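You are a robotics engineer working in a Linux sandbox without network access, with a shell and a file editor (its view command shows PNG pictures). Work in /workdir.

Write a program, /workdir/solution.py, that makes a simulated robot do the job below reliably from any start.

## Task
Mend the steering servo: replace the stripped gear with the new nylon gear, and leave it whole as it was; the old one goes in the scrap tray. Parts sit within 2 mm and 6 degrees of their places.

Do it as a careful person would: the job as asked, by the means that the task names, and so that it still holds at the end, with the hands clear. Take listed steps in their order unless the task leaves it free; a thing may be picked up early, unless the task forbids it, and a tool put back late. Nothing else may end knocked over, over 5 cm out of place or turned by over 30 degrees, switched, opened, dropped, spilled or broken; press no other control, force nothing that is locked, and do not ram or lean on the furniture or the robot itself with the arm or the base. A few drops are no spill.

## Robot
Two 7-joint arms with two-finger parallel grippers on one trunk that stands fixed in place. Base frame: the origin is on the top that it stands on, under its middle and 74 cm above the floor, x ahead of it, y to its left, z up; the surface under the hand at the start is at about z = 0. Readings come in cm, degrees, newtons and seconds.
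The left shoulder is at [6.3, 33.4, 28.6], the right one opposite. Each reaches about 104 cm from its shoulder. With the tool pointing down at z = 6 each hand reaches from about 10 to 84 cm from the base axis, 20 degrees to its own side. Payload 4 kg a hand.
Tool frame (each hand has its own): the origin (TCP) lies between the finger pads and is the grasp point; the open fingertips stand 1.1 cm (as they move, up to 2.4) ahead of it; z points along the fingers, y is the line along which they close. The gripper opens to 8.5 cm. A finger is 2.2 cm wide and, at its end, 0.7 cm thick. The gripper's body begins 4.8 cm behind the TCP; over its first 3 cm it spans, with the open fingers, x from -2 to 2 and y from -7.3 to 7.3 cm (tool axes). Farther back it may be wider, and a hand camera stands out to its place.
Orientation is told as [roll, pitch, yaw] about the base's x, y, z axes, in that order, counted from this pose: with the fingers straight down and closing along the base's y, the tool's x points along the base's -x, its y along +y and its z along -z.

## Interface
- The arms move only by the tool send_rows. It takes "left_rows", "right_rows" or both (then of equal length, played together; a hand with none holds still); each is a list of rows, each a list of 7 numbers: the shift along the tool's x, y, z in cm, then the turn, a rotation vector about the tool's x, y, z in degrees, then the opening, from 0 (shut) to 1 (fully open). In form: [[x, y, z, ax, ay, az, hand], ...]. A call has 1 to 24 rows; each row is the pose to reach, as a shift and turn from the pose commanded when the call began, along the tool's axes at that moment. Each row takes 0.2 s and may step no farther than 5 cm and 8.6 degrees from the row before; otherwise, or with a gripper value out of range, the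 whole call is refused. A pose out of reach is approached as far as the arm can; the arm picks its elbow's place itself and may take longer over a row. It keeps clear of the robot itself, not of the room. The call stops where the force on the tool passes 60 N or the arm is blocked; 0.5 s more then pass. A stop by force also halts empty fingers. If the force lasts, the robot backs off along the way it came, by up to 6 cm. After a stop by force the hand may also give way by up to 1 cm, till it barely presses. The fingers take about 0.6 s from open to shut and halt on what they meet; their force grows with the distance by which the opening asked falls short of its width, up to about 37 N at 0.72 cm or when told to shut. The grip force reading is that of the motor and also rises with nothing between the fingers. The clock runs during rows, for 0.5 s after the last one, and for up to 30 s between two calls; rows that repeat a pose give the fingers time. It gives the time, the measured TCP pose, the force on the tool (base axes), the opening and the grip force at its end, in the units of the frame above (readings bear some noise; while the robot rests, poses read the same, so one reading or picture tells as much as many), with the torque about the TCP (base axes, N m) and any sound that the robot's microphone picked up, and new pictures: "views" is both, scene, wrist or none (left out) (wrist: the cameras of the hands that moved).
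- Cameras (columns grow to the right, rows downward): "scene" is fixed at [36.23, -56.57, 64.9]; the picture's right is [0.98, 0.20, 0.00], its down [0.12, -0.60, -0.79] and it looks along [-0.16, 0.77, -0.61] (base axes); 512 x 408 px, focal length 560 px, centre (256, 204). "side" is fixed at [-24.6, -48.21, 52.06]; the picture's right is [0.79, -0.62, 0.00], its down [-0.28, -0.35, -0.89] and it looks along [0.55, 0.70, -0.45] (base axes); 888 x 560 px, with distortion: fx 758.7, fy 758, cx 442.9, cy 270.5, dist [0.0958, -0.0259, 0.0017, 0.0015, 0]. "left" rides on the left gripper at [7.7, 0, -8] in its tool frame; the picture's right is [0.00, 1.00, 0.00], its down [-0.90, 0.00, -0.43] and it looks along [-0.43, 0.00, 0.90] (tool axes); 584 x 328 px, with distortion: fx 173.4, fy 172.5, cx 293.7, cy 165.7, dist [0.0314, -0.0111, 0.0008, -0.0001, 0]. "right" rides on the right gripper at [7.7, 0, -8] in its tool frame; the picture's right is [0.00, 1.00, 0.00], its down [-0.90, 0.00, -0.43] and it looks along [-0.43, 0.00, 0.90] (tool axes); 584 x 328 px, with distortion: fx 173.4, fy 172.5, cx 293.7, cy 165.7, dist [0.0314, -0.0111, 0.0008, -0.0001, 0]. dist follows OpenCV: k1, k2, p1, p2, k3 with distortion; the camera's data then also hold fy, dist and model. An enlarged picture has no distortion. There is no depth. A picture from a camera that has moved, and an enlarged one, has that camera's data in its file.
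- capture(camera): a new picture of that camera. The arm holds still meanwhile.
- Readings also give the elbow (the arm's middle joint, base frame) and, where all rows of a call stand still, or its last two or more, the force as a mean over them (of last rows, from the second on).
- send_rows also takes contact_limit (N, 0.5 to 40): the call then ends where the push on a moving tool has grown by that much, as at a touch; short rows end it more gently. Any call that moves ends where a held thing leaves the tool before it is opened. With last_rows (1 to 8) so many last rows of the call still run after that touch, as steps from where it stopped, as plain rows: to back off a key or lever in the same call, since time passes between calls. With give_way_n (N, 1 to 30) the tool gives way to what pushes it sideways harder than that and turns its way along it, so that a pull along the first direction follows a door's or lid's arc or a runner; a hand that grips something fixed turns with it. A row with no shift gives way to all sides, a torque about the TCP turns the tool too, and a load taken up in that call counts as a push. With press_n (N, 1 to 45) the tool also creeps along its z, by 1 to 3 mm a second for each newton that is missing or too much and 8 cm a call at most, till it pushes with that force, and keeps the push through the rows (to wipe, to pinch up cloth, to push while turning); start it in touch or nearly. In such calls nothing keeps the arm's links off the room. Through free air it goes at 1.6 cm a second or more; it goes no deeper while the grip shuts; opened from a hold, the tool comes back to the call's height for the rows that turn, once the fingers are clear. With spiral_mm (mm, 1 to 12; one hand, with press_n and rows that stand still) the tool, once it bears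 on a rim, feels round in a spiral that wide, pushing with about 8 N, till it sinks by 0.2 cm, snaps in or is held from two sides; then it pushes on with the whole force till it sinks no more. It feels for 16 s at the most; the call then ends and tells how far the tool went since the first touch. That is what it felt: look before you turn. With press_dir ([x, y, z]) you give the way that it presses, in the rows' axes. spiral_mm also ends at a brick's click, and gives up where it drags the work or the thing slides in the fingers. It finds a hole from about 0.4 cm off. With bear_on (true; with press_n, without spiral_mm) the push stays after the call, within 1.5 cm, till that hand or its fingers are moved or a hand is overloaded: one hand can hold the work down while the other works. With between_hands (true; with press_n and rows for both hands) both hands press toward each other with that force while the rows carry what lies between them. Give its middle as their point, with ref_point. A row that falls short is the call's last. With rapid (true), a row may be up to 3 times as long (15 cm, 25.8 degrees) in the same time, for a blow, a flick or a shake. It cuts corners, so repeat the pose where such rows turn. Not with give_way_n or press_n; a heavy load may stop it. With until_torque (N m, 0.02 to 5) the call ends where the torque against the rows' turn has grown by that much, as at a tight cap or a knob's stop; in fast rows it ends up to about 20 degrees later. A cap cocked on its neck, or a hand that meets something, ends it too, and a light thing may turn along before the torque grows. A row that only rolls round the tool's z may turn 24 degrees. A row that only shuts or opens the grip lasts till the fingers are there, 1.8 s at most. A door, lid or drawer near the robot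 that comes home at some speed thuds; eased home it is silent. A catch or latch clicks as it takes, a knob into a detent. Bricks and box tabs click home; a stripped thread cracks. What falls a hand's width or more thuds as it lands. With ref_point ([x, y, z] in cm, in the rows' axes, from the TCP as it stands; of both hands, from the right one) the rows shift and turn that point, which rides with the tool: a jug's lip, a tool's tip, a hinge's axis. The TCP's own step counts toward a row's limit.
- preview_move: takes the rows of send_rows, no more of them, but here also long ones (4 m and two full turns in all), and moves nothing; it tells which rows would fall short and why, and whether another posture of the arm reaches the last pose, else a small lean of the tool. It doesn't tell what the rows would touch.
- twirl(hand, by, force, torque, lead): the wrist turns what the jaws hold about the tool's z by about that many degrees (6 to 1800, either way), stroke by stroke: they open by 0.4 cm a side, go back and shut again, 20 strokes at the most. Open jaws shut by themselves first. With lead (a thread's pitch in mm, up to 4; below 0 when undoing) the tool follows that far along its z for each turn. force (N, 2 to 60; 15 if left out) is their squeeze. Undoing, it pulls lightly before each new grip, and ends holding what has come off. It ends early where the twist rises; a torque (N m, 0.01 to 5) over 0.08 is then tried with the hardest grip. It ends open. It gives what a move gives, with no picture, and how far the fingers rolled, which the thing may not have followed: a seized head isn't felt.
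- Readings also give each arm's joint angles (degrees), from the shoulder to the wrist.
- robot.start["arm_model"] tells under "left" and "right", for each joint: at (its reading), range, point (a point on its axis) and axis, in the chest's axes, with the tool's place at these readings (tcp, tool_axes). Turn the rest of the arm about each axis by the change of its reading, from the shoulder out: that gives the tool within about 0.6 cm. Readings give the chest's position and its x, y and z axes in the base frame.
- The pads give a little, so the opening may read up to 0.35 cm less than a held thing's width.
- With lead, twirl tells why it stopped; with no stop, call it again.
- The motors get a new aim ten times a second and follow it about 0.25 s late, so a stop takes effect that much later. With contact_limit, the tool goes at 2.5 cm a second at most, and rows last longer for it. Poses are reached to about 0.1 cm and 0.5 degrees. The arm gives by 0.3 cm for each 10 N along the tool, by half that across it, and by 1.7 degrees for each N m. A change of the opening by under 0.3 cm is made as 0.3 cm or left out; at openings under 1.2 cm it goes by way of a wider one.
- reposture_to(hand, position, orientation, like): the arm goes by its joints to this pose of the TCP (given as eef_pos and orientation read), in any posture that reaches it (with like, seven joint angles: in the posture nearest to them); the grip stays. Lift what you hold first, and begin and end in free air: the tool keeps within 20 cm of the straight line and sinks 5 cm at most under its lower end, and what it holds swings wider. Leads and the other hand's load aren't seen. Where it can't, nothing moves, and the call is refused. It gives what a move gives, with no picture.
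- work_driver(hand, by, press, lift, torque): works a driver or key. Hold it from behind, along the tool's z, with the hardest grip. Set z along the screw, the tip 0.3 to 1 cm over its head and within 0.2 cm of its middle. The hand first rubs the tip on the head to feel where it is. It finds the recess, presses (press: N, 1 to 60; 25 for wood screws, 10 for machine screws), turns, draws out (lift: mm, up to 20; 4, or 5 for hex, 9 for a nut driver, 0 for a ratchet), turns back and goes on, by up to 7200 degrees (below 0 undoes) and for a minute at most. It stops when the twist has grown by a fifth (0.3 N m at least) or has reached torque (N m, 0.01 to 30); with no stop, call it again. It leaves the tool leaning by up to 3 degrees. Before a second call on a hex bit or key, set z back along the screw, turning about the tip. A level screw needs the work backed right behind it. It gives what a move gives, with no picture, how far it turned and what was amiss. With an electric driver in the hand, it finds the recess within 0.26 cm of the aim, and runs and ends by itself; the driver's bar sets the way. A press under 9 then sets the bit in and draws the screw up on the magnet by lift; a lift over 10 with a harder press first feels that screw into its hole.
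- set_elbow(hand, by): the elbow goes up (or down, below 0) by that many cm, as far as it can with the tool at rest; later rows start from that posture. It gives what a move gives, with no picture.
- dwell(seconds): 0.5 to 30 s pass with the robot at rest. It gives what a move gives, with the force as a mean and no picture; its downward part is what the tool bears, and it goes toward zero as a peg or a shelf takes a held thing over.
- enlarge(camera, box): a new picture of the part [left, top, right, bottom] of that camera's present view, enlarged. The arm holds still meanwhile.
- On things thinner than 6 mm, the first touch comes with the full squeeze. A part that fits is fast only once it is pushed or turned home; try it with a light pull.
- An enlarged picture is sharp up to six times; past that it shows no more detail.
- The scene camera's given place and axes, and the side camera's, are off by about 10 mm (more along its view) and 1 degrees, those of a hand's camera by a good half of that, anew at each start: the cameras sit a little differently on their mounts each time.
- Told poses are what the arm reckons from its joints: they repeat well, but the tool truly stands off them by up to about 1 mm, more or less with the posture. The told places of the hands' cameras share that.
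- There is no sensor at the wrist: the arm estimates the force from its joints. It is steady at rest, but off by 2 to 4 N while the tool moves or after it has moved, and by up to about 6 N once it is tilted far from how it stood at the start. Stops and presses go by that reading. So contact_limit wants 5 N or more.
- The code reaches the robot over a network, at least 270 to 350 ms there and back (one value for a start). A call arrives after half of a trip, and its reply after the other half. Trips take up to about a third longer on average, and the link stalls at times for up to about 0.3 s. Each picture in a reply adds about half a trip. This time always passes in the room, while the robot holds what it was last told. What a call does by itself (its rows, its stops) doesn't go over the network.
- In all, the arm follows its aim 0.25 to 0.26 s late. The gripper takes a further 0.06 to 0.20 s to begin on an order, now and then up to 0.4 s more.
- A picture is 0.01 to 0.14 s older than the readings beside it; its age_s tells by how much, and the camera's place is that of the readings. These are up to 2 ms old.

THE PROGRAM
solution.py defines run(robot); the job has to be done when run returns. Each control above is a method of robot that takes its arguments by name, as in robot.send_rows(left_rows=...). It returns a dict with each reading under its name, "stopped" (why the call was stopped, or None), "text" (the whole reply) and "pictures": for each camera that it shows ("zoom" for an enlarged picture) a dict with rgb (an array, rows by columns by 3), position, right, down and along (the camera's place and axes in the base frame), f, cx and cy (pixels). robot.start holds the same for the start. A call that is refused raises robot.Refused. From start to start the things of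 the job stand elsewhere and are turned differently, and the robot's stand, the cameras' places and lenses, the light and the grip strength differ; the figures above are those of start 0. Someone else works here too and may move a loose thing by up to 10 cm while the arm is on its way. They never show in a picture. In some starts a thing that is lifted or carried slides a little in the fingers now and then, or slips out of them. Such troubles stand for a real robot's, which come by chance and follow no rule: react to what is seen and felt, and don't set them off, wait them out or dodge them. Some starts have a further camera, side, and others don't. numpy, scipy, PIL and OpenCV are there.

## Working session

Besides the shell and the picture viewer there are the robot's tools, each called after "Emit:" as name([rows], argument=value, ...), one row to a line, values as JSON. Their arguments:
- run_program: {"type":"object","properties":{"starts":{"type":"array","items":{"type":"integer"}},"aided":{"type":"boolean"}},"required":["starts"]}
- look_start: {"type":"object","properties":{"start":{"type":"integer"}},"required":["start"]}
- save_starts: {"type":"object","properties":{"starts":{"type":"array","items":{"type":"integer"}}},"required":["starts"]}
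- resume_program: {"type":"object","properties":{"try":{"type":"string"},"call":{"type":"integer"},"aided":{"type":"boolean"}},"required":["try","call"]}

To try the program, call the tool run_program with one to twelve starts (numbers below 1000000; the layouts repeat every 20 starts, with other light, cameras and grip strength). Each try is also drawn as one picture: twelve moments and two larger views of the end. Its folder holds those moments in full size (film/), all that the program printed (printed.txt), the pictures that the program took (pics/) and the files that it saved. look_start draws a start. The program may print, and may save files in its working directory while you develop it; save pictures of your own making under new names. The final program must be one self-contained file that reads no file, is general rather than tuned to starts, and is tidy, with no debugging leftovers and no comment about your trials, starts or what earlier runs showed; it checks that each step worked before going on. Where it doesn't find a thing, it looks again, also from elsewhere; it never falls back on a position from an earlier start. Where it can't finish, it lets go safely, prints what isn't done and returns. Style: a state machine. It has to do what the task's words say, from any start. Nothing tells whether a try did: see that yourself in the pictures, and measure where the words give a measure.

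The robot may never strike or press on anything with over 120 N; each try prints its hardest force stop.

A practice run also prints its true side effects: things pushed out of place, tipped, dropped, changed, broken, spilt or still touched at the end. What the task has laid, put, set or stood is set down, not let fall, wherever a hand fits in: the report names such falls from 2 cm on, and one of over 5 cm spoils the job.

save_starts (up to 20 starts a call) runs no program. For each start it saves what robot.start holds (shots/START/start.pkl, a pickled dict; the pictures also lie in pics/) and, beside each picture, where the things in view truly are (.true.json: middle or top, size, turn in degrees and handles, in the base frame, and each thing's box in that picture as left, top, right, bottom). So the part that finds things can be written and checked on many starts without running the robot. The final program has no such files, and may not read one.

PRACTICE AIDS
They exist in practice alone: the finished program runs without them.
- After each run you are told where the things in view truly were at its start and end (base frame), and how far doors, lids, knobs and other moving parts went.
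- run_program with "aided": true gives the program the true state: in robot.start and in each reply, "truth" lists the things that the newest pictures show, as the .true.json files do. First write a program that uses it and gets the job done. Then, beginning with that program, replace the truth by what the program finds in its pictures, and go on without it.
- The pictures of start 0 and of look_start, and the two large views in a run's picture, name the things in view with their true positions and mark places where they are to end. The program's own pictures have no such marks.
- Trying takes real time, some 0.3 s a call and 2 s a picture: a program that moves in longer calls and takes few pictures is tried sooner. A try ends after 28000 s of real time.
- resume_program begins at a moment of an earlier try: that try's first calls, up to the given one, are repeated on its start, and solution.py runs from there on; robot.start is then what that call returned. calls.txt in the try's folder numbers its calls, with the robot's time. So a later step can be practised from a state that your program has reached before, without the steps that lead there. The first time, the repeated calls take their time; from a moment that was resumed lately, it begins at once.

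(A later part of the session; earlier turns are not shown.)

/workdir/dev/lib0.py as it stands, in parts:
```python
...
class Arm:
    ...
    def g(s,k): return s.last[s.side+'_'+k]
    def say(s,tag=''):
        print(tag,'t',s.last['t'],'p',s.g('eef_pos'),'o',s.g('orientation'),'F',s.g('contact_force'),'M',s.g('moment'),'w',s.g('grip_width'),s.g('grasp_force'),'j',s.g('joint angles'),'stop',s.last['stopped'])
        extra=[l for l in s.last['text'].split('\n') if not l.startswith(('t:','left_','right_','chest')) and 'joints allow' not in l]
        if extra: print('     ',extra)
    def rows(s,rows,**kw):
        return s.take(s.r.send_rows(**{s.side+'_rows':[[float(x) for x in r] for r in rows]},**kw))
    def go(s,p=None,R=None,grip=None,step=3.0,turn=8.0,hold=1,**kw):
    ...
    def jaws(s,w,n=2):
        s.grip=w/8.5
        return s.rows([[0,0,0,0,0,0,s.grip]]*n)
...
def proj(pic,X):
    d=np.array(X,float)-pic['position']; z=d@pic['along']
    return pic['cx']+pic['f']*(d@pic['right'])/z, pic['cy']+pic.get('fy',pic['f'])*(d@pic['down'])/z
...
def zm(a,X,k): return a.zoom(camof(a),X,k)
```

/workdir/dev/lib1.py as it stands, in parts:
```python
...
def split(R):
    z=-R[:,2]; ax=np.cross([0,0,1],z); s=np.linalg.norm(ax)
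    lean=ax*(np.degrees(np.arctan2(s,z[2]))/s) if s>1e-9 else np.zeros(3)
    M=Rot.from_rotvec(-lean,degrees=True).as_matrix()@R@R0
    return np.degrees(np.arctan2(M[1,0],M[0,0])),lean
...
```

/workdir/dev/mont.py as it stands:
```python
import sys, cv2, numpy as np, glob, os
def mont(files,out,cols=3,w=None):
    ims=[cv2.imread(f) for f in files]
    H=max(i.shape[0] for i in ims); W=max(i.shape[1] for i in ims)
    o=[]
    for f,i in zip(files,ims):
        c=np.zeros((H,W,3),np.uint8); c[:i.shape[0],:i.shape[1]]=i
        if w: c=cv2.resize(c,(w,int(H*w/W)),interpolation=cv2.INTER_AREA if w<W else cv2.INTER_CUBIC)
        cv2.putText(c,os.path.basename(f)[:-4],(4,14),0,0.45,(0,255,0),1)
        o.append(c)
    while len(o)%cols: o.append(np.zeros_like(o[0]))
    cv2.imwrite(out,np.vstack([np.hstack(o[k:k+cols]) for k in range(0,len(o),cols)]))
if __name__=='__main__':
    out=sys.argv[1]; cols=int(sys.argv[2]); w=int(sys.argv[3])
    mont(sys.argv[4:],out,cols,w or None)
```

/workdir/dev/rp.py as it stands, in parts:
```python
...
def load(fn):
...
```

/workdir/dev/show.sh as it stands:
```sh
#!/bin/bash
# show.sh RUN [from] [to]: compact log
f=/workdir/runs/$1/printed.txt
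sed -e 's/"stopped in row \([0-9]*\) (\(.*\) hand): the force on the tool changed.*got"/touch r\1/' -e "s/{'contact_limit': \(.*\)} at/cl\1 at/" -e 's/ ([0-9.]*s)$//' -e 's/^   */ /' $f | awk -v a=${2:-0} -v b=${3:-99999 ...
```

```bash
cd /workdir && grep -n "" runs/013_start1/calls.txt | awk -F: '{print $2 $3 $4}' | sed -n '222,240p' | cut -c1-200; python - <<'E'
import json
d=json.load(open('/workdir/shots/1/pics/000_right.true.json'))
for t in d['things']: print(t)
E
cat dev/lib0.py | head -70
```

```text
222 313.8 s send_rows
223 314.1 s enlarge
224 314.7 s enlarge
225 316.5 s send_rows
226 316.8 s enlarge
227 318.3 s send_rows
228 323.0 s send_rows
229 327.2 s send_rows
230 329.5 s send_rows
231 331.9 s send_rows
232 334.3 s send_rows
233 335.9 s send_rows
234 337.3 s send_rows
235 339.3 s send_rows
236 340.7 s send_rows
237 341.0 s enlarge
238 341.6 s enlarge
239 343.1 s preview_move
240 343.4 s preview_move
{'name': 'steering servo', 'centre': [35.2, 24.0, 4.2], 'size': [11.6, 7.2, 6.2], 'yaw': -164.0, 'tilt': 0, 'foot_top_z': [1.1, 7.3], 'box': [373, 78, 423, 157]}
{'name': 'nylon gear', 'centre': [20.5, 1.9, 1.9], 'size': [2.3, 2.3, 1.6], 'yaw': 172.0, 'tilt': 0, 'foot_top_z': [1.1, 2.7], 'box': [253, 0, 271, 26]}
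{'name': 'gear cover', 'centre': [35.4, 24.0, 6.5], 'size': [8.0, 3.5, 2.5], 'yaw': -164.0, 'tilt': 0, 'foot_top_z': [5.2, 7.7], 'box': [398, 97, 435, 159]}
{'name': 'blue servo horn', 'centre': [33.6, 23.5, 8.5], 'size': [2.6, 2.6, 1.3], 'yaw': -164.0, 'tilt': 0, 'foot_top_z': [7.9, 9.2], 'box': [416, 109, 440, 130]}
{'name': 'scrap tray', 'top': [7.1, 8.2, 1.5], 'size': [7.6, 6.0], 'yaw': -55.0}
{'name': 'leaflet', 'centre': [44.6, 1.8, 13.3], 'size': [42.0, 19.3, 26.5], 'yaw': -137.0, 'tilt': 0, 'foot_top_z': [0.0, 26.5], 'box': [-24, 37, 372, 362]}
{'name': 'repair board', 'centre': [26.2, 16.6, 1.4], 'size': [44.0, 19.0, 2.7], 'yaw': -132.0, 'tilt': 0, 'foot_top_z': [0.0, 2.7], 'box': [202, -33, 490, 182]}
{'name': 'teal club t-shirt', 'centre': [62.4, 51.0, 4.3], 'corners': [[50.2, 45.5, 0.5], [61.0, 39.9, 5.4], [75.4, 54.0, 0.4], [59.2, 65.1, 0.2]], 'top_z': 12.9, 'own_corners': [[70.8, 60.3, 0.9], [62.2, 48.4, 0.2], [61.9, 65.3, 0.3], [72.7, 52.3, 0.1]], 'lies_open': 0.13, 'neck': [51.2, 43.8, 1.1], 'box': [437, 186, 577, 295]}
{'name': 'scrap tray', 'centre': [7.1, 8.2, 2.4], 'size': [8.5, 7.0, 2.6], 'yaw': -55.0, 'tilt': 0, 'foot_top_z': [1.1, 3.7]}
import numpy as np, cv2, pickle
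from scipy.spatial.transform import Rotation as Rot
R0=np.diag([-1.,1.,-1.])
def rot(yaw,pitch=0,roll=0): return Rot.from_euler('xyz',[roll,pitch,yaw],degrees=True).as_matrix()@R0
def unit(a): return np.array([np.cos(np.radians(a)),np.sin(np.radians(a)),0.])
class Arm:
    def __init__(s,robot,side):
        s.r=robot; s.side=side; s.last=robot.start; s.grip=1.0; s.log=[]
    def take(s,r):
        if s.side+'_eef_pos' in r: s.last=r
        return r
    @property
    def p(s): return np.array(s.last[s.side+'_eef_pos'])
    @property
    def R(s):
        o=s.last[s.side+'_orientation']; return rot(o[2],o[1],o[0])
    def g(s,k): return s.last[s.side+'_'+k]
    def say(s,tag=''):
        print(tag,'t',s.last['t'],'p',s.g('eef_pos'),'o',s.g('orientation'),'F',s.g('contact_force'),'M',s.g('moment'),'w',s.g('grip_width'),s.g('grasp_force'),'j',s.g('joint angles'),'stop',s.last['stopped'])
        extra=[l for l in s.last['text'].split('\n') if not l.startswith(('t:','left_','right_','chest')) and 'joints allow' not in l]
        if extra: print('     ',extra)
    def rows(s,rows,**kw):
        return s.take(s.r.send_rows(**{s.side+'_rows':[[float(x) for x in r] for r in rows]},**kw))
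    def go(s,p=None,R=None,grip=None,step=3.0,turn=8.0,hold=1,**kw):
        p=s.p if p is None else np.array(p,float); R=s.R if R is None else R
        if grip is not None: s.grip=grip
        while True:
            d=s.R.T@(p-s.p); w=Rot.from_matrix(s.R.T@R).as_rotvec(degrees=True)
            n=max(1,int(np.ceil(max(np.linalg.norm(d)/step,np.linalg.norm(w)/turn))))
            m=min(n,24-hold)
            rows=[[*(d*k/n),*(w*k/n),s.grip] for k in range(1,m+1)]
            if m==n: rows+= [rows[-1]]*hold
            r=s.rows(rows,**kw)
            if m==n or r['stopped']: return r
    def fine(s,p,R,**kw):
        s.go(p,R,**kw)
        for i in range(2):
            if np.linalg.norm(s.p-p)<0.02: break
            s.go(p,R)
    def jaws(s,w,n=2):
        s.grip=w/8.5
        return s.rows([[0,0,0,0,0,0,s.grip]]*n)
    def shot(s,cam=None):
        cam=cam or s.side
        r=s.r.capture(camera=cam); return r['pictures'][cam]
    def zoom(s,pic,X,k=5,cam=None):
        u,v=proj(pic,X); H,W=pic['rgb'].shape[:2]; w,h=W/k/2,H/k/2
        u=np.clip(u,w,W-w); v=np.clip(v,h,H-h)
        r=s.r.enlarge(camera=cam or s.side,box=[int(u-w),int(v-h),int(u+w),int(v+h)])
        return r['pictures']['zoom']
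def proj(pic,X):
    d=np.array(X,float)-pic['position']; z=d@pic['along']
    return pic['cx']+pic['f']*(d@pic['right'])/z, pic['cy']+pic.get('fy',pic['f'])*(d@pic['down'])/z
def truth(r,name):
    for t in r.get('truth',[]):
        if t['name']==name and 'centre' in t: return t
def tr(robot):
    for t in robot.capture(camera='scene').get('truth'):
        if t['name'] not in ('leaflet','teal club t-shirt','repair board','scrap tray'): print('   ',t)
def camof(a):
    return dict(position=a.p+a.R@[7.74,0,-8.04],right=a.R@[0,1,0],down=a.R@[-.9015,0,-.4328],along=a.R@[-.4328,0,.9015],f=173.4,cx=293.7,cy=165.7,rgb=np.zeros((328,584,3)))
def zm(a,X,k): return a.zoom(camof(a),X,k)
```

```bash
cd /workdir && cat dev/lib0.py - > solution.py <<'E'
def run(robot):
    a=Arm(robot,'right'); a.grip=2.5/8.5; a.say('start')
    def side():
        for cam in ('side','scene'):
            p=robot.start['pictures'].get(cam) if 0 else robot.capture(camera=cam)['pictures'][cam]
            u,v=proj(p,[35.4,23.9,5.5]); robot.enlarge(camera=cam,box=[int(u-55),int(v-40),int(u+55),int(v+40)])
        for t in robot.capture(camera='scene').get('truth'):
            if t['name'] in ('gear cover','steering servo','output gear'): print('   ',t)
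    side()
    a.jaws(4.8); a.say('open'); side()
    p0=a.p; R=a.R
    a.go(p0+[0,0,5],R); a.jaws(0); a.say('shut')
    a.go(p0+[0,0,0.5],R,step=0.2,contact_limit=6); a.say('touch')
    for f in (10,15,20,25,30,35):
        a.rows([[0,0,0,0,0,0,0]]*8,press_n=f); a.say('press %d'%f)
    a.go(a.p+[0,0,5],R); side()
E
```

```text
(no output)
```

Emit:
resume_program(try="013_start1", call=229, aided=true)

```text
start 1: the program ran to its end; ended at 359 s after 26 calls; force stops 0; side effects: none; picture: runs/014_start1/film.png
truly, at the start (base frame, cm): steering servo middle [35.2, 24.0, 4.2], turned -164.0 degrees; nylon gear middle [20.5, 1.9, 1.9], turned 172.0 degrees; gear cover middle [35.4, 24.0, 6.5], turned -164.0 degrees; blue servo horn middle [33.6, 23.5, 8.5], turned -164.0 degrees; scrap tray top [7.1, 8.2, 1.5], turned -55.0 degrees; leaflet middle [44.6, 1.8, 13.3], turned -137.0 degrees; repair board middle [26.2, 16.6, 1.4], turned -132.0 degrees; teal club t-shirt middle [62.4, 51.0, 4.3], its own corners (two of the hem, then the upper outer ends) [[70.8, 60.3, 0.9], [62.2, 48.4, 0.2], [61.9, 65.3, 0.3], [72.7, 52.3, 0.1]], the middle of its top edge [51.2, 43.8, 1.1], 13% lying open; scrap tray middle [7.1, 8.2, 2.4], turned -55.0 degrees
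truly, at the end (base frame, cm): steering servo middle [35.2, 23.8, 4.2], turned -164.0 degrees; nylon gear middle [35.2, 23.8, 6.3], turned 167.0 degrees; output gear middle [33.5, 23.3, 7.1], turned -163.0 degrees; gear cover middle [35.4, 23.9, 6.8], turned -164.0 degrees; blue servo horn middle [23.3, 21.9, 1.8], turned -164.0 degrees; stripped gear middle [7.9, 8.3, 2.3], turned -143.0 degrees; scrap tray top [7.2, 8.2, 1.5], turned -55.0 degrees; repair board middle [26.3, 16.6, 1.4], turned -132.0 degrees; leaflet middle [44.6, 1.8, 13.3], turned -137.0 degrees; scrap tray middle [7.2, 8.2, 2.4], turned -55.0 degrees; teal club t-shirt middle [62.4, 51.0, 4.3], its own corners (two of the hem, then the upper outer ends) [[70.8, 60.3, 0.9], [62.2, 48.4, 0.2], [61.9, 65.3, 0.3], [72.7, 52.3, 0.1]], the middle of its top edge [51.2, 43.8, 1.1], 13% lying open
steering servo', 'centre': [35.1, 23.8, 4.2], 'size': [11.6, 7.2, 6.2], 'yaw': -164.0, 'tilt': 0, 'foot_top_z': [1.1, 7.3]}
    {'name': 'output gear', 'centre': [33.5, 23.3, 7.1], 'size': [2.3, 2.3, 3.3], 'yaw': -163.0, 'tilt': 0, 'foot_top_z': [5.5, 8.8]}
    {'name': 'gear cover', 'centre': [35.4, 23.8, 6.8], 'size': [8.0, 3.5, 2.5], 'yaw': -164.0, 'tilt': 3, 'foot_top_z': [5.3, 8.2]}
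shut t 336.3 p [35.42, 23.88, 13.44] o [-0.3, 0.6, -162.8] F [0.5, 0.3, 0.6] M [0.01, 0.18, -0.28] w 0.0 23.4 j [72.9, 54.4, 26.0, 54.9, -21.5, 74.1, -34.0] stop None
touch t 340.9 p [35.49, 23.95, 10.45] o [-0.3, 0.6, -162.8] F [1.1, -0.6, 2.1] M [0.07, 0.22, -0.02] w 0.0 18.6 j [72.8, 56.2, 25.2, 56.8, -21.8, 70.5, -33.6] stop stopped in row 19 (right hand): the force on the tool changed by as much as was asked; the commanded pose now lies on the row's line, as far along as the tool got
      ["stopped in row 19 (right hand): the force on the tool changed by as much as was asked; the commanded pose now lies on the row's line, as far along as the tool got"]
press 10 t 343.2 p [35.51, 24.04, 10.3] o [-0.5, 0.7, -162.8] F [0.8, -1.7, 10.7] M [0.01, 0.28, 0.06] w 0.0 18.9 j [72.8, 56.2, 25.0, 57.0, -21.9, 70.0, -33.4] stop None
press 15 t 345.6 p [35.5, 24.06, 10.26] o [-0.7, 0.7, -162.8] F [0.3, -1.7, 14.6] M [-0.02, 0.37, 0.03] w 0.0 19.4 j [72.7, 56.1, 24.9, 57.2, -21.9, 69.7, -33.4] stop None
press 20 t 348.0 p [35.53, 24.09, 10.24] o [-0.7, 0.6, -162.7] F [-1.6, -3.9, 19.5] M [-0.1, 0.47, 0.04] w 0.0 18.9 j [72.6, 56.2, 24.8, 57.0, -22.0, 69.9, -33.3] stop None
press 25 t 350.4 p [35.54, 24.11, 10.22] o [-0.7, 0.5, -162.7] F [-2.5, -5.9, 24.9] M [-0.17, 0.55, 0.06] w 0.0 18.9 j [72.5, 56.3, 24.7, 56.9, -22.0, 69.9, -33.3] stop None
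press 30 t 352.8 p [35.54, 24.12, 10.2] o [-0.8, 0.6, -162.7] F [-2.2, -7.2, 29.1] M [-0.21, 0.58, 0.07] w 0.0 18.8 j [72.5, 56.2, 24.7, 57.0, -21.9, 69.8, -33.3] stop None
press 35 t 355.2 p [35.57, 24.11, 10.18] o [-0.8, 0.5, -162.7] F [-3.2, -9.4, 34.8] M [-0.28, 0.65, 0.08] w 0.0 18.8 j [72.4, 56.3, 24.6, 56.9, -21.9, 69.8, -33.2] stop None
    {'name': 'steering servo', 'centre': [35.2, 23.8, 4.2], 'size': [11.6, 7.2, 6.2], 'yaw': -164.0, 'tilt': 0, 'foot_top_z': [1.1, 7.3]}
    {'name': 'output gear', 'centre': [33.5, 23.3, 7.1], 'size': [2.3, 2.3, 3.3], 'yaw': -163.0, 'tilt': 1, 'foot_top_z': [5.5, 8.8]}
    {'name': 'gear cover', 'centre': [35.4, 23.9, 6.8], 'size': [8.0, 3.5, 2.5], 'yaw': -164.0, 'tilt': 3, 'foot_top_z': [5.3, 8.2]}
```

```bash
cd /workdir/runs/014_start1 && head -12 printed.txt | cut -c1-200; ls pics; python ../../dev/mont.py /tmp/m.png 3 500 $(ls pics/*zoom.png | tail -6)
```

```text
start t 327.2 p [35.46, 23.9, 8.43] o [-0.3, 0.6, -162.8] F [-0.6, -0.3, 1.7] M [0.07, -0.06, 0.03] w 3.48 24.2 j [73.2, 57.4, 25.7, 58.2, -22.9, 68.1, -32.8] stop stopped in row 17 (right hand): the 
      ["stopped in row 17 (right hand): the force on the tool changed by as much as was asked; the commanded pose now lies on the row's line, as far along as the tool got"]
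    {'name': 'steering servo', 'centre': [35.1, 23.8, 4.2], 'size': [11.6, 7.2, 6.2], 'yaw': -164.0, 'tilt': 0, 'foot_top_z': [1.1, 7.3]}
    {'name': 'output gear', 'centre': [33.5, 23.3, 7.1], 'size': [2.3, 2.3, 3.3], 'yaw': -163.0, 'tilt': 0, 'foot_top_z': [5.5, 8.8]}
    {'name': 'gear cover', 'centre': [35.4, 23.9, 6.9], 'size': [8.0, 3.5, 2.5], 'yaw': -163.0, 'tilt': 1, 'foot_top_z': [5.6, 8.2]}
open t 330.9 p [35.46, 23.9, 8.43] o [-0.3, 0.6, -162.8] F [-0.5, -0.2, 1.0] M [0.09, -0.08, 0.02] w 4.8 0.0 j [73.2, 57.4, 25.7, 58.2, -22.9, 68.1, -32.8] stop None
    {'name': 'steering servo', 'centre': [35.1, 23.8, 4.2], 'size': [11.6, 7.2, 6.2], 'yaw': -164.0, 'tilt': 0, 'foot_top_z': [1.1, 7.3]}
    {'name': 'output gear', 'centre': [33.5, 23.3, 7.1], 'size': [2.3, 2.3, 3.3], 'yaw': -163.0, 'tilt': 0, 'foot_top_z': [5.5, 8.8]}
    {'name': 'gear cover', 'centre': [35.4, 23.8, 6.8], 'size': [8.0, 3.5, 2.5], 'yaw': -164.0, 'tilt': 3, 'foot_top_z': [5.3, 8.2]}
shut t 336.3 p [35.42, 23.88, 13.44] o [-0.3, 0.6, -162.8] F [0.5, 0.3, 0.6] M [0.01, 0.18, -0.28] w 0.0 23.4 j [72.9, 54.4, 26.0, 54.9, -21.5, 74.1, -34.0] stop None
touch t 340.9 p [35.49, 23.95, 10.45] o [-0.3, 0.6, -162.8] F [1.1, -0.6, 2.1] M [0.07, 0.22, -0.02] w 0.0 18.6 j [72.8, 56.2, 25.2, 56.8, -21.8, 70.5, -33.6] stop stopped in row 19 (right hand): the 
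      ["stopped in row 19 (right hand): the force on the tool changed by as much as was asked; the commanded pose now lies on the row's line, as far along as the tool got"]
267_side.json
267_side.png
268_zoom.json
268_zoom.png
269_scene.json
269_scene.png
270_zoom.json
270_zoom.png
271_scene.json
271_scene.png
273_side.json
273_side.png
274_zoom.json
274_zoom.png
275_scene.json
275_scene.png
276_zoom.json
276_zoom.png
277_scene.json
277_scene.png
289_side.json
289_side.png
290_zoom.json
290_zoom.png
291_scene.json
291_scene.png
292_zoom.json
292_zoom.png
293_scene.json
293_scene.png
```

View /tmp/m.png

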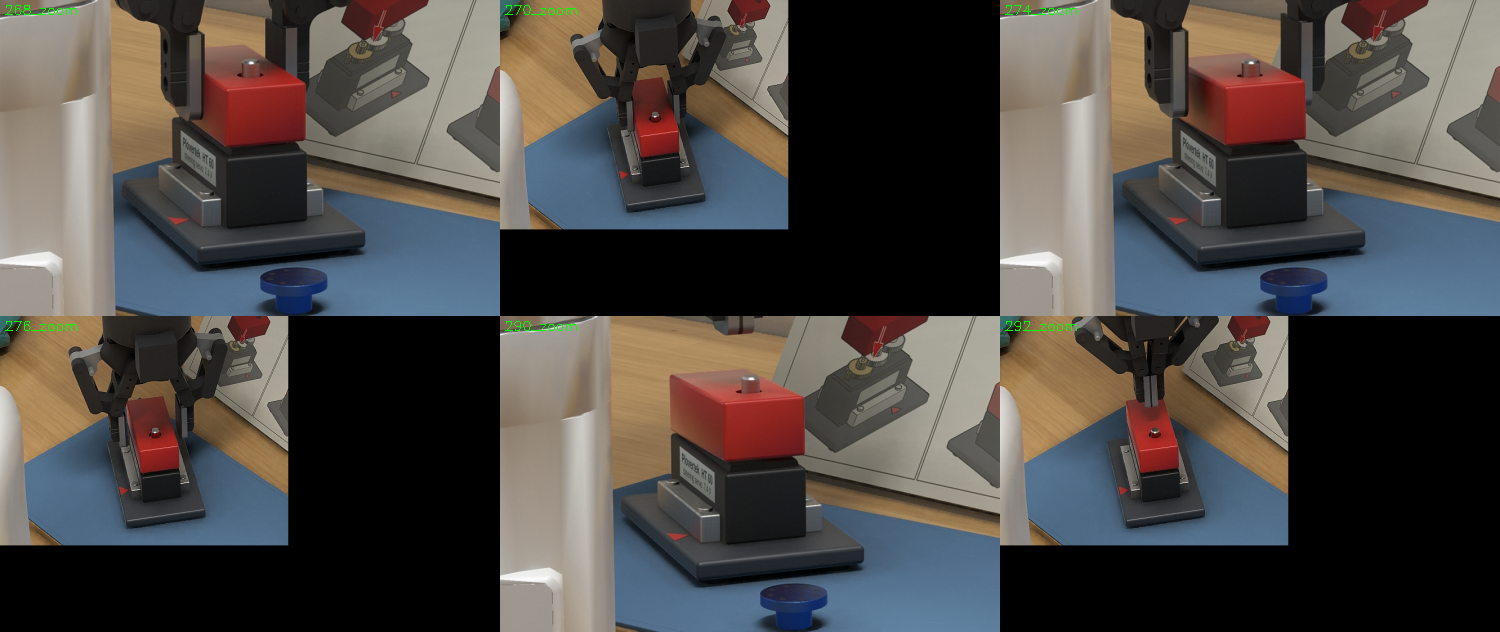

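```bash
cd /workdir && cat dev/lib0.py - > solution.py <<'E'
def run(robot):
    a=Arm(robot,'right'); a.grip=2.5/8.5; a.say('start')
    def tru():
        for t in robot.capture(camera='scene').get('truth'):
            if t['name'] in ('gear cover','steering servo','output gear'): print('   ',t)
    zm(a,[33.55,23.3,8.3],6)
    a.rows([[0,0,0,0,0,0,a.grip]]*4,press_n=12,spiral_mm=2); a.say('spiral'); tru()
    zm(a,[33.55,23.3,8.3],6)
    for f in (16,20,24,28,32):
        a.rows([[0,0,0,0,0,0,a.grip]]*8,press_n=f); a.say('press %d'%f)
        if 'snap' in a.last['text']: break
    tru()
    zm(a,[33.55,23.3,8.3],6)
E
```

```text
(no output)
```

Emit:
resume_program(try="013_start1", call=229, aided=true)

```text
start 1: the program ran to its end; ended at 354 s after 9 calls; force stops 0; side effects: sv cover is still touched; picture: runs/015_start1/film.png
truly, at the start (base frame, cm): steering servo middle [35.2, 24.0, 4.2], turned -164.0 degrees; nylon gear middle [20.5, 1.9, 1.9], turned 172.0 degrees; gear cover middle [35.4, 24.0, 6.5], turned -164.0 degrees; blue servo horn middle [33.6, 23.5, 8.5], turned -164.0 degrees; scrap tray top [7.1, 8.2, 1.5], turned -55.0 degrees; leaflet middle [44.6, 1.8, 13.3], turned -137.0 degrees; repair board middle [26.2, 16.6, 1.4], turned -132.0 degrees; teal club t-shirt middle [62.4, 51.0, 4.3], its own corners (two of the hem, then the upper outer ends) [[70.8, 60.3, 0.9], [62.2, 48.4, 0.2], [61.9, 65.3, 0.3], [72.7, 52.3, 0.1]], the middle of its top edge [51.2, 43.8, 1.1], 13% lying open; scrap tray middle [7.1, 8.2, 2.4], turned -55.0 degrees
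truly, at the end (base frame, cm): steering servo middle [35.1, 23.8, 4.2], turned -163.0 degrees; nylon gear middle [35.1, 23.8, 6.3], turned 167.0 degrees; output gear middle [33.5, 23.3, 7.1], turned -163.0 degrees; gear cover middle [35.3, 23.9, 6.5], turned -164.0 degrees; blue servo horn middle [23.2, 22.0, 1.8], turned -164.0 degrees; stripped gear middle [7.9, 8.3, 2.3], turned -143.0 degrees; scrap tray top [7.1, 8.2, 1.5], turned -55.0 degrees; repair board middle [26.2, 16.6, 1.4], turned -132.0 degrees; leaflet middle [44.6, 1.8, 13.3], turned -137.0 degrees; scrap tray middle [7.1, 8.2, 2.4], turned -55.0 degrees; teal club t-shirt middle [62.4, 51.0, 4.3], its own corners (two of the hem, then the upper outer ends) [[70.8, 60.3, 0.9], [62.2, 48.4, 0.2], [61.9, 65.3, 0.3], [72.7, 52.3, 0.1]], the middle of its top edge [51.2, 43.8, 1.1], 13% lying open
start t 327.2 p [35.46, 23.9, 8.43] o [-0.3, 0.6, -162.8] F [-0.6, -0.3, 1.7] M [0.07, -0.06, 0.03] w 3.48 24.2 j [73.2, 57.4, 25.7, 58.2, -22.9, 68.1, -32.8] stop stopped in row 17 (right hand): the force on the tool changed by as much as was asked; the commanded pose now lies on the row's line, as far along as the tool got
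      ["stopped in row 17 (right hand): the force on the tool changed by as much as was asked; the commanded pose now lies on the row's line, as far along as the tool got"]
spiral t 345.0 p [35.35, 23.89, 8.01] o [0.4, 0.1, -163.0] F [5.6, -3.2, 9.6] M [0.09, 0.12, -0.35] w 3.48 24.4 j [72.8, 58.1, 24.6, 57.1, -21.9, 68.9, -33.8] stop None
      ['the right tool went since the first touch: [-0.11, -0.06, -0.43]']
    {'name': 'steering servo', 'centre': [35.1, 23.8, 4.1], 'size': [11.6, 7.2, 6.2], 'yaw': -164.0, 'tilt': 0, 'foot_top_z': [1.0, 7.1]}
    {'name': 'output gear', 'centre': [33.5, 23.3, 7.0], 'size': [2.3, 2.3, 3.3], 'yaw': -163.0, 'tilt': 0, 'foot_top_z': [5.4, 8.7]}
    {'name': 'gear cover', 'centre': [35.3, 23.8, 6.5], 'size': [8.0, 3.5, 2.5], 'yaw': -163.0, 'tilt': 0, 'foot_top_z': [5.2, 7.7]}
press 16 t 348.2 p [35.32, 23.92, 7.97] o [0.4, 0.1, -163.3] F [5.2, -4.3, 15.1] M [0.03, 0.27, -0.03] w 3.48 25.0 j [72.8, 58.2, 24.6, 57.1, -21.9, 68.9, -34.2] stop None
press 20 t 350.6 p [35.32, 23.96, 7.93] o [0.5, 0.2, -163.3] F [4.1, -5.9, 19.5] M [-0.06, 0.24, -0.04] w 3.48 24.7 j [72.8, 58.2, 24.6, 57.1, -21.8, 68.9, -34.3] stop None
press 24 t 353.0 p [35.36, 23.94, 7.98] o [0.4, 0.2, -163.4] F [3.3, -7.8, 23.9] M [-0.1, 0.29, -0.05] w 3.48 23.9 j [72.8, 58.2, 24.6, 57.1, -21.8, 68.9, -34.3] stop None
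      ['heard: snap']
    {'name': 'steering servo', 'centre': [35.1, 23.8, 4.2], 'size': [11.6, 7.2, 6.2], 'yaw': -163.0, 'tilt': 0, 'foot_top_z': [1.1, 7.3]}
    {'name': 'output gear', 'centre': [33.5, 23.3, 7.1], 'size': [2.3, 2.3, 3.3], 'yaw': -163.0, 'tilt': 0, 'foot_top_z': [5.5, 8.8]}
    {'name': 'gear cover', 'centre': [35.3, 23.9, 6.5], 'size': [8.0, 3.5, 2.5], 'yaw': -164.0, 'tilt': 0, 'foot_top_z': [5.2, 7.7]}
```

```bash
cd /workdir/runs/015_start1 && cut -c1-420 printed.txt | sed 's/ j \[[^]]*\]//'; python ../../dev/mont.py /tmp/m.png 3 584 pics/*zoom.png
```

```text
start t 327.2 p [35.46, 23.9, 8.43] o [-0.3, 0.6, -162.8] F [-0.6, -0.3, 1.7] M [0.07, -0.06, 0.03] w 3.48 24.2 stop stopped in row 17 (right hand): the force on the tool changed by as much as was asked; the commanded pose now lies on the row's line, as far along as the tool got
      ["stopped in row 17 (right hand): the force on the tool changed by as much as was asked; the commanded pose now lies on the row's line, as far along as the tool got"]
spiral t 345.0 p [35.35, 23.89, 8.01] o [0.4, 0.1, -163.0] F [5.6, -3.2, 9.6] M [0.09, 0.12, -0.35] w 3.48 24.4 stop None
      ['the right tool went since the first touch: [-0.11, -0.06, -0.43]']
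    {'name': 'steering servo', 'centre': [35.1, 23.8, 4.1], 'size': [11.6, 7.2, 6.2], 'yaw': -164.0, 'tilt': 0, 'foot_top_z': [1.0, 7.1]}
    {'name': 'output gear', 'centre': [33.5, 23.3, 7.0], 'size': [2.3, 2.3, 3.3], 'yaw': -163.0, 'tilt': 0, 'foot_top_z': [5.4, 8.7]}
    {'name': 'gear cover', 'centre': [35.3, 23.8, 6.5], 'size': [8.0, 3.5, 2.5], 'yaw': -163.0, 'tilt': 0, 'foot_top_z': [5.2, 7.7]}
press 16 t 348.2 p [35.32, 23.92, 7.97] o [0.4, 0.1, -163.3] F [5.2, -4.3, 15.1] M [0.03, 0.27, -0.03] w 3.48 25.0 stop None
press 20 t 350.6 p [35.32, 23.96, 7.93] o [0.5, 0.2, -163.3] F [4.1, -5.9, 19.5] M [-0.06, 0.24, -0.04] w 3.48 24.7 stop None
press 24 t 353.0 p [35.36, 23.94, 7.98] o [0.4, 0.2, -163.4] F [3.3, -7.8, 23.9] M [-0.1, 0.29, -0.05] w 3.48 23.9 stop None
      ['heard: snap']
    {'name': 'steering servo', 'centre': [35.1, 23.8, 4.2], 'size': [11.6, 7.2, 6.2], 'yaw': -163.0, 'tilt': 0, 'foot_top_z': [1.1, 7.3]}
    {'name': 'output gear', 'centre': [33.5, 23.3, 7.1], 'size': [2.3, 2.3, 3.3], 'yaw': -163.0, 'tilt': 0, 'foot_top_z': [5.5, 8.8]}
    {'name': 'gear cover', 'centre': [35.3, 23.9, 6.5], 'size': [8.0, 3.5, 2.5], 'yaw': -164.0, 'tilt': 0, 'foot_top_z': [5.2, 7.7]}
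```

```bash
cd /workdir && dev/show.sh 013_start17 0 290 | grep -vE "^ L0.. n=1 share|in hand" | cut -c1-170 | head -80; grep -n "" runs/013_start17/calls.txt | awk -F: '{print $2}' | awk '$2>105 && $2<135' | tr '\n' ';'
```

```text
 0.0 SURVEY right None -> None
 board [28.7   1.64 -0.  ] yaw -95.5 tilt 0.0 rest [12.35 57.65 44.98] yaw 135.1 tilt 0.1
 0.0 SEARCH right servo -> None
 L001 n=60 share 0.57 [33.26  9.18  0.78] yaw -85.8 tilt 2.0
 18.4 CALIBRATE right None -> None
 L002 n=3 share 0.86 [33.43  8.97  0.7 ] yaw -86.2 tilt 0.6
 mount [-0.    0.18 -0.39] [ 0.15 -0.44 -0.21] [33.34  8.81  1.1 ] yaw -86.1 tilt 0.0 misfit 0.000
 L003 n=3 share 0.72 [33.8   8.7   1.06] yaw -86.8 tilt 0.5
 mount [-0.33  0.4  -0.33] [ 0.19 -0.58 -0.23] [33.48  8.39  1.1 ] yaw -86.4 tilt 0.0 misfit 0.012
 L004 n=3 share 0.70 [33.41  8.35  1.14] yaw -86.3 tilt 0.1
 mount [-0.34  0.32 -0.36] [ 0.11 -0.63 -0.16] [33.41  8.39  1.1 ] yaw -86.4 tilt 0.0 misfit 0.034
 L005 n=3 share 0.68 [33.49  8.52  1.01] yaw -86.5 tilt 0.9
 mount [-0.39  0.29 -0.38] [-0.02 -0.4  -0.18] [33.44  8.4   1.1 ] yaw -86.4 tilt 0.0 misfit 0.040
 L006 n=3 share 0.77 [33.43  8.37  1.12] yaw -86.3 tilt 0.3
 mount [-0.4   0.27 -0.38] [-0.07 -0.41 -0.15] [33.44  8.4   1.1 ] yaw -86.5 tilt 0.0 misfit 0.041
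 43.6 SEARCH right scrap tray -> None
 L007 n=60 share 0.68 [17.31 -9.49  0.21] yaw -0.9 tilt 6.0
 53.3 SEARCH right peg -> None
 62.3 SEARCH right nylon gear -> None
 L009 n=32 share 0.91 [ 19.43 -17.81   1.12] yaw 4.6 tilt 0.0
 71.5 PLAN right servo horn -> None
 grasp [33.54  6.71 10.59] yaw 123.5 tilt 0.0 berth [23.62  8.02  1.1 ] yaw -66.5 tilt 0.0 goal [23.62  8.02  3.8 ] yaw 143.5 tilt 0.0
 71.5 APPROACH right servo horn -> None
 servo horn in servo: [ 1.68 -0.01  6.79] yaw 0.1 tilt 0.0 
 80.3 GRASP right servo horn -> None
 send cl6.0 at [33.46  6.76 10.58] err [-0.01  0.01 -0.01] F [0.1 0.8 2. ] w 3.72 
 91.1 CARRY right servo horn -> None
 92.9 SET right servo horn -> None
 send cl6.0 at [23.63  8.11  4.29] err [ 0.    0.01 -0.01] F [1.  1.  1.4] w 2.56 
 send cl6.0 at [23.64  8.13  3.79] err [0.01 0.03 0.6 ] F [-0.1  0.5  2.2] w 2.56 [touch r9]
 106.9 CHECK right servo horn -> None
 108.5 PLAN right gear cover -> None
 grasp [33.38  8.61  7.98] yaw -86.5 tilt 0.0 berth [31.82 -4.52  1.1 ] yaw -86.5 tilt 0.0 goal [31.82 -4.52  3.9 ] yaw -86.5 tilt 0.0
 108.5 APPROACH right gear cover -> None
 gear cover in servo: [-0.2  -0.01  4.08] yaw -0.3 tilt 0.0 
 116.6 GRASP right gear cover -> None
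 send cl6.0 at [33.35  8.64  7.88] err [-0.05  0.05 -0.1 ] F [ 0.6 -0.2 -0.8] w 4.6 
 send  at [33.41  8.66 12.  ] err [0.01 0.07 0.02] F [ 0.8 -0.7 -0.4] w 3.53 ['heard: pop']
 129.8 CARRY right gear cover -> None
 132.1 SET right gear cover -> None
 send cl6.0 at [31.92 -4.46  4.38] err [ 0.04  0.01 -0.01] F [-0.1  0.4 -0.1] w 3.53 
 send cl6.0 at [31.87 -4.47  3.86] err [-0.01  0.    0.56] F [-0.8  0.3  1.6] w 3.53 [touch r7]
 145.5 CHECK right gear cover -> None
 147.2 PLAN right output gear -> peg
 grasp [33.56  6.3   8.57] yaw -86.0 tilt 0.0 berth [24.64 -9.31  1.6 ] yaw -26.0 tilt 0.0 goal [24.99 -9.49  4.67] yaw -26.0 tilt 0.0
 147.2 APPROACH right output gear -> peg
 output gear in servo: [ 1.71 -0.02  4.4 ] yaw 3.2 tilt 0.0 
 152.8 GRASP right output gear -> peg
 send cl6.0 at [33.38  6.09  8.61] err [ 0.06 -0.05  0.04] F [0.6 1.7 0.6] w 3.4 
 164.3 CARRY right output gear -> peg
 168.2 SET right output gear -> peg
 send cl6.0 at [25.12 -9.48  4.77] err [-0.03  0.    0.76] F [-0.2  1.9  3.7] w 2.25 [touch r15]
 180.9 CHECK right output gear -> peg
 output gear in peg: [0.03 0.02 0.5 ] yaw -26.1 tilt 0.0 
 182.6 PLAN right stripped gear -> scrap tray
 grasp [33.13  8.67  8.32] yaw -85.7 tilt 22.0 berth [17.28 -9.48  0.61] yaw -45.7 tilt 0.0 goal [16.98 -9.17  3.43] yaw -45.7 tilt 22.0
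 182.6 APPROACH right stripped gear -> scrap tray
 stripped gear in servo: [-0.04 -0.02  4.4 ] yaw 13.4 tilt 0.0 
 188.3 PLAN right stripped gear -> scrap tray
 grasp [33.07  8.65  8.32] yaw -85.6 tilt 22.0 berth [17.28 -9.48  0.61] yaw -32.2 tilt 0.0 goal [16.98 -9.17  3.43] yaw -45.6 tilt 22.0
 188.3 APPROACH right stripped gear -> scrap tray
 stripped gear in servo: [-0.04 -0.01  4.4 ] yaw 13.6 tilt 0.0 
 194.1 GRASP right stripped gear -> scrap tray
 send cl6.0 at [33.12  8.62  8.35] err [ 0.05 -0.02  0.03] F [-1.1  1.2  1.1] w 3.44 
 205.9 CARRY right stripped gear -> scrap tray
 210.0 PLAN right stripped gear -> scrap tray
 grasp [17.05 -9.08 13.99] yaw -45.2 tilt 22.2 berth [16.46 -9.37  1.19] yaw -32.5 tilt 0.0 goal [16.27 -9.06  3.99] yaw -45.4 tilt 22.4
 210.0 CARRY right stripped gear -> scrap tray
 213.0 SET right stripped gear -> scrap tray
 send cl6.0 at [16.15 -8.99  4.51] err [-0.01  0.06 -0.05] F [-1.   1.4 -0.2] w 2.29 
 send cl6.0 at [16.13 -9.01  3.62] err [-0.03  0.04  0.14] F [-0.6  0.   2.9] w 2.29 
 227.5 CHECK right stripped gear -> scrap tray
 stripped gear in scrap tray: [-0.42 -0.05  0.07] yaw -30.1 tilt 1.6 
 229.1 PLAN right nylon gear -> servo
 grasp [ 19.44 -17.78   3.87] yaw -129.0 tilt 12.0 berth [33.11  8.19  5.5 ] yaw 47.8 tilt 0.0 goal [33.11  8.22  8.27] yaw -85.8 tilt 12.0
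 229.1 APPROACH right nylon gear -> servo
 240.0 GRASP right nylon gear -> servo
 send cl6.0 at [ 19.34 -17.76   3.84] err [-0.05 -0.02 -0.02] F [0.4 0.9 1.1] w 3.36 
 251.4 CARRY right nylon gear -> servo
 254.4 SET right nylon gear -> servo
78 106.9 s send_rows;79 108.5 s send_rows;80 108.9 s enlarge;81 110.4 s preview_move;82 110.7 s preview_move;83 115.2 s send_rows;84 116.6 s send_rows;85 117.0 s enlarge;86 117.7 s enlarge;87 119.8 s send_rows;88 122.5 s send_rows;89 123.9 s send_rows;90 128.4 s send_rows;91 129.8 s send_rows;92 132.1 s send_rows;93 132.4 s enlarge;94 132.9 s enlarge;
```

```bash
cd /workdir && for s in 17 0 4 8 13 1; do echo == $s; dev/show.sh 013_start$s 40 290 | awk '/^ [0-9.]+ [A-Z]+ /{st=$1" "$2" "$4" "$5} /L0.. n=1 .* 1.1 \] yaw .* tilt 0.0/{print st, $0}' | cut -c1-110 | head -14; done; grep -n "" runs/013_start17/calls.txt | awk -F: '{print $2}' | awk '$2>333 && $2<356' | tr '\n' ';'
```

```text
== 17
53.3 SEARCH peg ->  L008 n=1 share 0.78 [24.64 -9.31  1.1 ] yaw -18.1 tilt 0.0
71.5 APPROACH servo horn  L010 n=1 share 0.81 [33.39  8.41  1.1 ] yaw -86.5 tilt 0.0
108.5 APPROACH gear cover  L015 n=1 share 0.71 [33.42  8.4   1.1 ] yaw -86.0 tilt 0.0
147.2 APPROACH output gear  L020 n=1 share 0.68 [33.16  8.25  1.1 ] yaw -85.7 tilt 0.0
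164.3 CARRY output gear  L022 n=1 share 0.85 [24.64 -9.31  1.1 ] yaw -1.0 tilt 0.0
182.6 APPROACH stripped gear  L026 n=1 share 0.62 [33.12  8.19  1.1 ] yaw -85.6 tilt 0.0
188.3 APPROACH stripped gear  L028 n=1 share 0.67 [33.11  8.19  1.1 ] yaw -85.8 tilt 0.0
251.4 CARRY nylon gear  L039 n=1 share 0.65 [33.13  8.2   1.1 ] yaw -85.4 tilt 0.0
269.5 CHECK nylon gear  L042 n=1 share 0.72 [33.15  8.2   1.1 ] yaw -85.4 tilt 0.0
== 0
51.8 SEARCH peg ->  L008 n=1 share 0.80 [23.14 -4.76  1.1 ] yaw 2.1 tilt 0.0
106.0 APPROACH gear cover  L015 n=1 share 0.69 [27.18  9.82  1.1 ] yaw -99.3 tilt 0.0
145.3 APPROACH output gear  L020 n=1 share 0.64 [27.06  9.77  1.1 ] yaw -99.3 tilt 0.0
163.7 CARRY output gear  L022 n=1 share 0.86 [23.13 -4.76  1.1 ] yaw 8.1 tilt 0.0
180.9 APPROACH stripped gear  L026 n=1 share 0.64 [27.07  9.74  1.1 ] yaw -99.5 tilt 0.0
186.0 APPROACH stripped gear  L028 n=1 share 0.62 [27.07  9.76  1.1 ] yaw -99.3 tilt 0.0
== 4
64.9 SEARCH peg ->  L008 n=1 share 0.77 [16.39 -9.69  1.1 ] yaw 18.1 tilt 0.0
83.0 APPROACH servo horn  L010 n=1 share 0.75 [21.17  8.97  1.1 ] yaw -151.8 tilt 0.0
120.3 APPROACH gear cover  L015 n=1 share 0.74 [21.16  8.95  1.1 ] yaw -151.7 tilt 0.0
158.1 APPROACH output gear  L020 n=1 share 0.48 [21.12  8.83  1.1 ] yaw -151.8 tilt 0.0
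174.7 CARRY output gear  L022 n=1 share 0.82 [16.33 -9.7   1.1 ] yaw -3.7 tilt 0.0
193.0 APPROACH stripped gear  L026 n=1 share 0.46 [21.16  8.79  1.1 ] yaw -151.2 tilt 0.0
== 8
51.1 SEARCH peg ->  L008 n=1 share 0.83 [25.84  1.56  1.1 ] yaw -2.8 tilt 0.0
68.8 APPROACH servo horn  L010 n=1 share 0.82 [33.55 20.18  1.1 ] yaw -137.8 tilt 0.0
106.5 APPROACH gear cover  L015 n=1 share 0.83 [33.56 20.17  1.1 ] yaw -137.9 tilt 0.0
146.2 APPROACH output gear  L020 n=1 share 0.66 [33.58 20.02  1.1 ] yaw -137.7 tilt 0.0
164.5 CARRY output gear  L022 n=1 share 0.82 [25.8   1.52  1.1 ] yaw -0.8 tilt 0.0
183.9 APPROACH stripped gear  L026 n=1 share 0.62 [33.55 20.01  1.1 ] yaw -137.6 tilt 0.0
189.4 APPROACH stripped gear  L028 n=1 share 0.65 [33.54 20.    1.1 ] yaw -137.6 tilt 0.0
246.2 CARRY nylon gear  L037 n=1 share 0.66 [33.61 19.97  1.1 ] yaw -137.7 tilt 0.0
267.4 CHECK nylon gear  L040 n=1 share 0.66 [33.6  19.95  1.1 ] yaw -137.6 tilt 0.0
288.3 CARRY output gear  L044 n=1 share 0.62 [33.56 19.97  1.1 ] yaw -137.7 tilt 0.0
== 13
52.5 SEARCH peg ->  L008 n=1 share 0.79 [ 24.13 -13.31   1.1 ] yaw -3.2 tilt 0.0
69.3 APPROACH servo horn  L010 n=1 share 0.81 [26.57  8.46  1.1 ] yaw -85.0 tilt 0.0
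105.9 APPROACH gear cover  L015 n=1 share 0.75 [26.55  8.5   1.1 ] yaw -85.1 tilt 0.0
145.2 APPROACH output gear  L020 n=1 share 0.72 [26.48  8.43  1.1 ] yaw -85.0 tilt 0.0
161.8 CARRY output gear  L022 n=1 share 0.82 [ 24.18 -13.29   1.1 ] yaw -12.7 tilt 0.0
179.1 APPROACH stripped gear  L026 n=1 share 0.76 [26.5   8.43  1.1 ] yaw -84.8 tilt 0.0
184.2 APPROACH stripped gear  L028 n=1 share 0.75 [26.5   8.43  1.1 ] yaw -84.8 tilt 0.0
== 1
49.5 SEARCH peg ->  L008 n=1 share 0.85 [16.36 10.68  1.1 ] yaw 0.8 tilt 0.0
66.8 APPROACH servo horn  L010 n=1 share 0.78 [35.3  23.95  1.1 ] yaw -163.4 tilt 0.0
101.6 APPROACH gear cover  L015 n=1 share 0.72 [35.26 23.95  1.1 ] yaw -163.5 tilt 0.0
137.5 APPROACH output gear  L020 n=1 share 0.59 [35.21 23.74  1.1 ] yaw -163.5 tilt 0.0
153.8 CARRY output gear  L022 n=1 share 0.84 [16.37 10.65  1.1 ] yaw 11.8 tilt 0.0
172.0 APPROACH stripped gear  L026 n=1 share 0.55 [35.19 23.69  1.1 ] yaw -162.9 tilt 0.0
177.0 APPROACH stripped gear  L028 n=1 share 0.55 [35.22 23.71  1.1 ] yaw -162.9 tilt 0.0
234.2 CARRY nylon gear  L039 n=1 share 0.56 [35.22 23.74  1.1 ] yaw -162.8 tilt 0.0
252.6 CHECK nylon gear  L042 n=1 share 0.57 [35.2  23.73  1.1 ] yaw -163.0 tilt 0.0
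273.9 CARRY output gear  L046 n=1 share 0.56 [35.22 23.74  1.1 ] yaw -162.8 tilt 0.0
224 333.1 s enlarge;225 333.7 s enlarge;226 335.6 s send_rows;227 336.0 s enlarge;228 337.5 s send_rows;229 342.4 s send_rows;230 346.1 s send_rows;231 348.6 s send_rows;232 350.2 s send_rows;233 353.5 s send_rows;234 353.8 s preview_move;235 355.3 s send_rows;236 355.6 s enlarge;
```

```bash
cd /workdir && cat dev/lib0.py - > solution.py <<'E'
def run(robot):
    a=Arm(robot,'right'); a.grip=2.5/8.5; a.say('start')
    for k in range(14):
        a.rows([[0,0,-0.06,0,0,0,a.grip]]*3)
        print(k, a.p, a.g('contact_force'), [l for l in a.last['text'].split('\n') if 'heard' in l], [(t['name'][:5],t['centre'],t['tilt']) for t in robot.capture(camera='scene')['truth'] if t['name'] in('steering servo','gear cover')])
E
```

```text
(no output)
```

Emit:
resume_program(try="013_start17", call=89, aided=true)

```text
start 17: the program ran to its end; ended at 152 s after 28 calls; force stops 0; side effects: sv cover is still touched; picture: runs/016_start17/film.png
truly, at the start (base frame, cm): steering servo middle [33.5, 8.5, 4.2], turned -87.0 degrees; nylon gear middle [19.5, -17.7, 1.9], turned -100.0 degrees; gear cover middle [33.5, 8.7, 6.5], turned -87.0 degrees; blue servo horn middle [33.6, 6.8, 8.5], turned -87.0 degrees; scrap tray top [17.6, -9.4, 1.3], turned 178.0 degrees; leaflet middle [53.0, -1.1, 13.3], turned -91.0 degrees; repair board middle [29.1, 1.4, 1.4], turned -95.0 degrees; teal club t-shirt middle [28.1, 50.2, 4.3], its own corners (two of the hem, then the upper outer ends) [[27.5, 62.7, 0.9], [29.7, 48.2, 0.2], [17.6, 59.9, 0.3], [34.4, 58.4, 0.1]], the middle of its top edge [25.3, 37.2, 1.1], 13% lying open
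truly, at the end (base frame, cm): steering servo middle [33.4, 8.4, 4.2], turned -87.0 degrees; nylon gear middle [19.5, -17.7, 1.9], turned -100.0 degrees; output gear middle [33.5, 6.7, 7.1], turned -87.0 degrees; gear cover middle [33.4, 8.6, 7.2], turned -87.0 degrees; blue servo horn middle [23.7, 8.1, 1.8], turned -67.0 degrees; scrap tray top [16.2, -9.2, 1.1], turned 175.0 degrees; repair board middle [29.1, 1.4, 1.4], turned -95.0 degrees; leaflet middle [53.0, -1.1, 13.3], turned -91.0 degrees; scrap tray middle [16.1, -9.2, 2.0], turned 175.0 degrees; teal club t-shirt middle [28.1, 50.2, 4.3], its own corners (two of the hem, then the upper outer ends) [[27.5, 62.7, 0.9], [29.7, 48.2, 0.2], [17.6, 59.9, 0.3], [34.4, 58.4, 0.1]], the middle of its top edge [25.3, 37.2, 1.1], 13% lying open
start t 123.9 p [33.47, 8.62, 7.97] o [0.1, 0.0, -86.4] F [2.9, 0.1, 0.0] M [0.17, 0.29, -0.15] w 3.53 31.0 j [37.4, 44.9, -31.6, 92.8, 28.7, 50.6, 13.5] stop None
0 [33.47  8.62  7.97] [3.3, 1.2, -0.7] [] [('steer', [33.5, 8.5, 4.2], 0), ('gear ', [33.5, 8.7, 6.5], 0)]
1 [33.46  8.61  7.97] [3.7, 1.8, -2.5] [] [('steer', [33.5, 8.5, 4.2], 0), ('gear ', [33.5, 8.7, 6.5], 0)]
2 [33.46  8.61  7.97] [3.6, 1.8, -2.5] [] [('steer', [33.5, 8.5, 4.2], 0), ('gear ', [33.5, 8.7, 6.5], 0)]
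3 [33.38  8.57  7.98] [0.6, -0.6, -4.9] [] [('steer', [33.4, 8.4, 4.2], 0), ('gear ', [33.4, 8.6, 6.5], 0)]
4 [33.42  8.63  8.39] [0.7, 1.5, 1.7] ['heard: pop'] [('steer', [33.4, 8.4, 4.2], 0), ('gear ', [33.4, 8.6, 6.9], 0)]
5 [33.4   8.61  8.39] [0.7, 1.4, 2.9] [] [('steer', [33.4, 8.4, 4.2], 0), ('gear ', [33.4, 8.6, 6.9], 0)]
6 [33.4   8.6   8.39] [0.7, 1.6, 0.7] [] [('steer', [33.4, 8.4, 4.2], 0), ('gear ', [33.4, 8.6, 6.9], 0)]
7 [33.4   8.61  8.39] [0.8, 1.7, 0.5] [] [('steer', [33.4, 8.4, 4.2], 0), ('gear ', [33.4, 8.6, 6.9], 0)]
8 [33.41  8.61  8.5 ] [0.8, 1.2, -0.4] [] [('steer', [33.4, 8.4, 4.2], 0), ('gear ', [33.4, 8.6, 7.0], 0)]
9 [33.42  8.61  8.57] [1.5, 0.2, -0.1] [] [('steer', [33.4, 8.4, 4.2], 0), ('gear ', [33.4, 8.6, 7.1], 0)]
10 [33.41  8.6   8.56] [1.4, 0.1, -0.1] [] [('steer', [33.4, 8.4, 4.2], 0), ('gear ', [33.4, 8.6, 7.1], 0)]
11 [33.41  8.63  8.69] [0.5, 0.6, 0.0] [] [('steer', [33.4, 8.4, 4.2], 0), ('gear ', [33.4, 8.6, 7.2], 0)]
12 [33.42  8.62  8.78] [-0.1, 1.1, -0.2] [] [('steer', [33.4, 8.4, 4.2], 0), ('gear ', [33.4, 8.6, 7.2], 0)]
13 [33.41  8.61  8.77] [-0.1, 1.1, -0.2] [] [('steer', [33.4, 8.4, 4.2], 0), ('gear ', [33.4, 8.6, 7.2], 0)]
```

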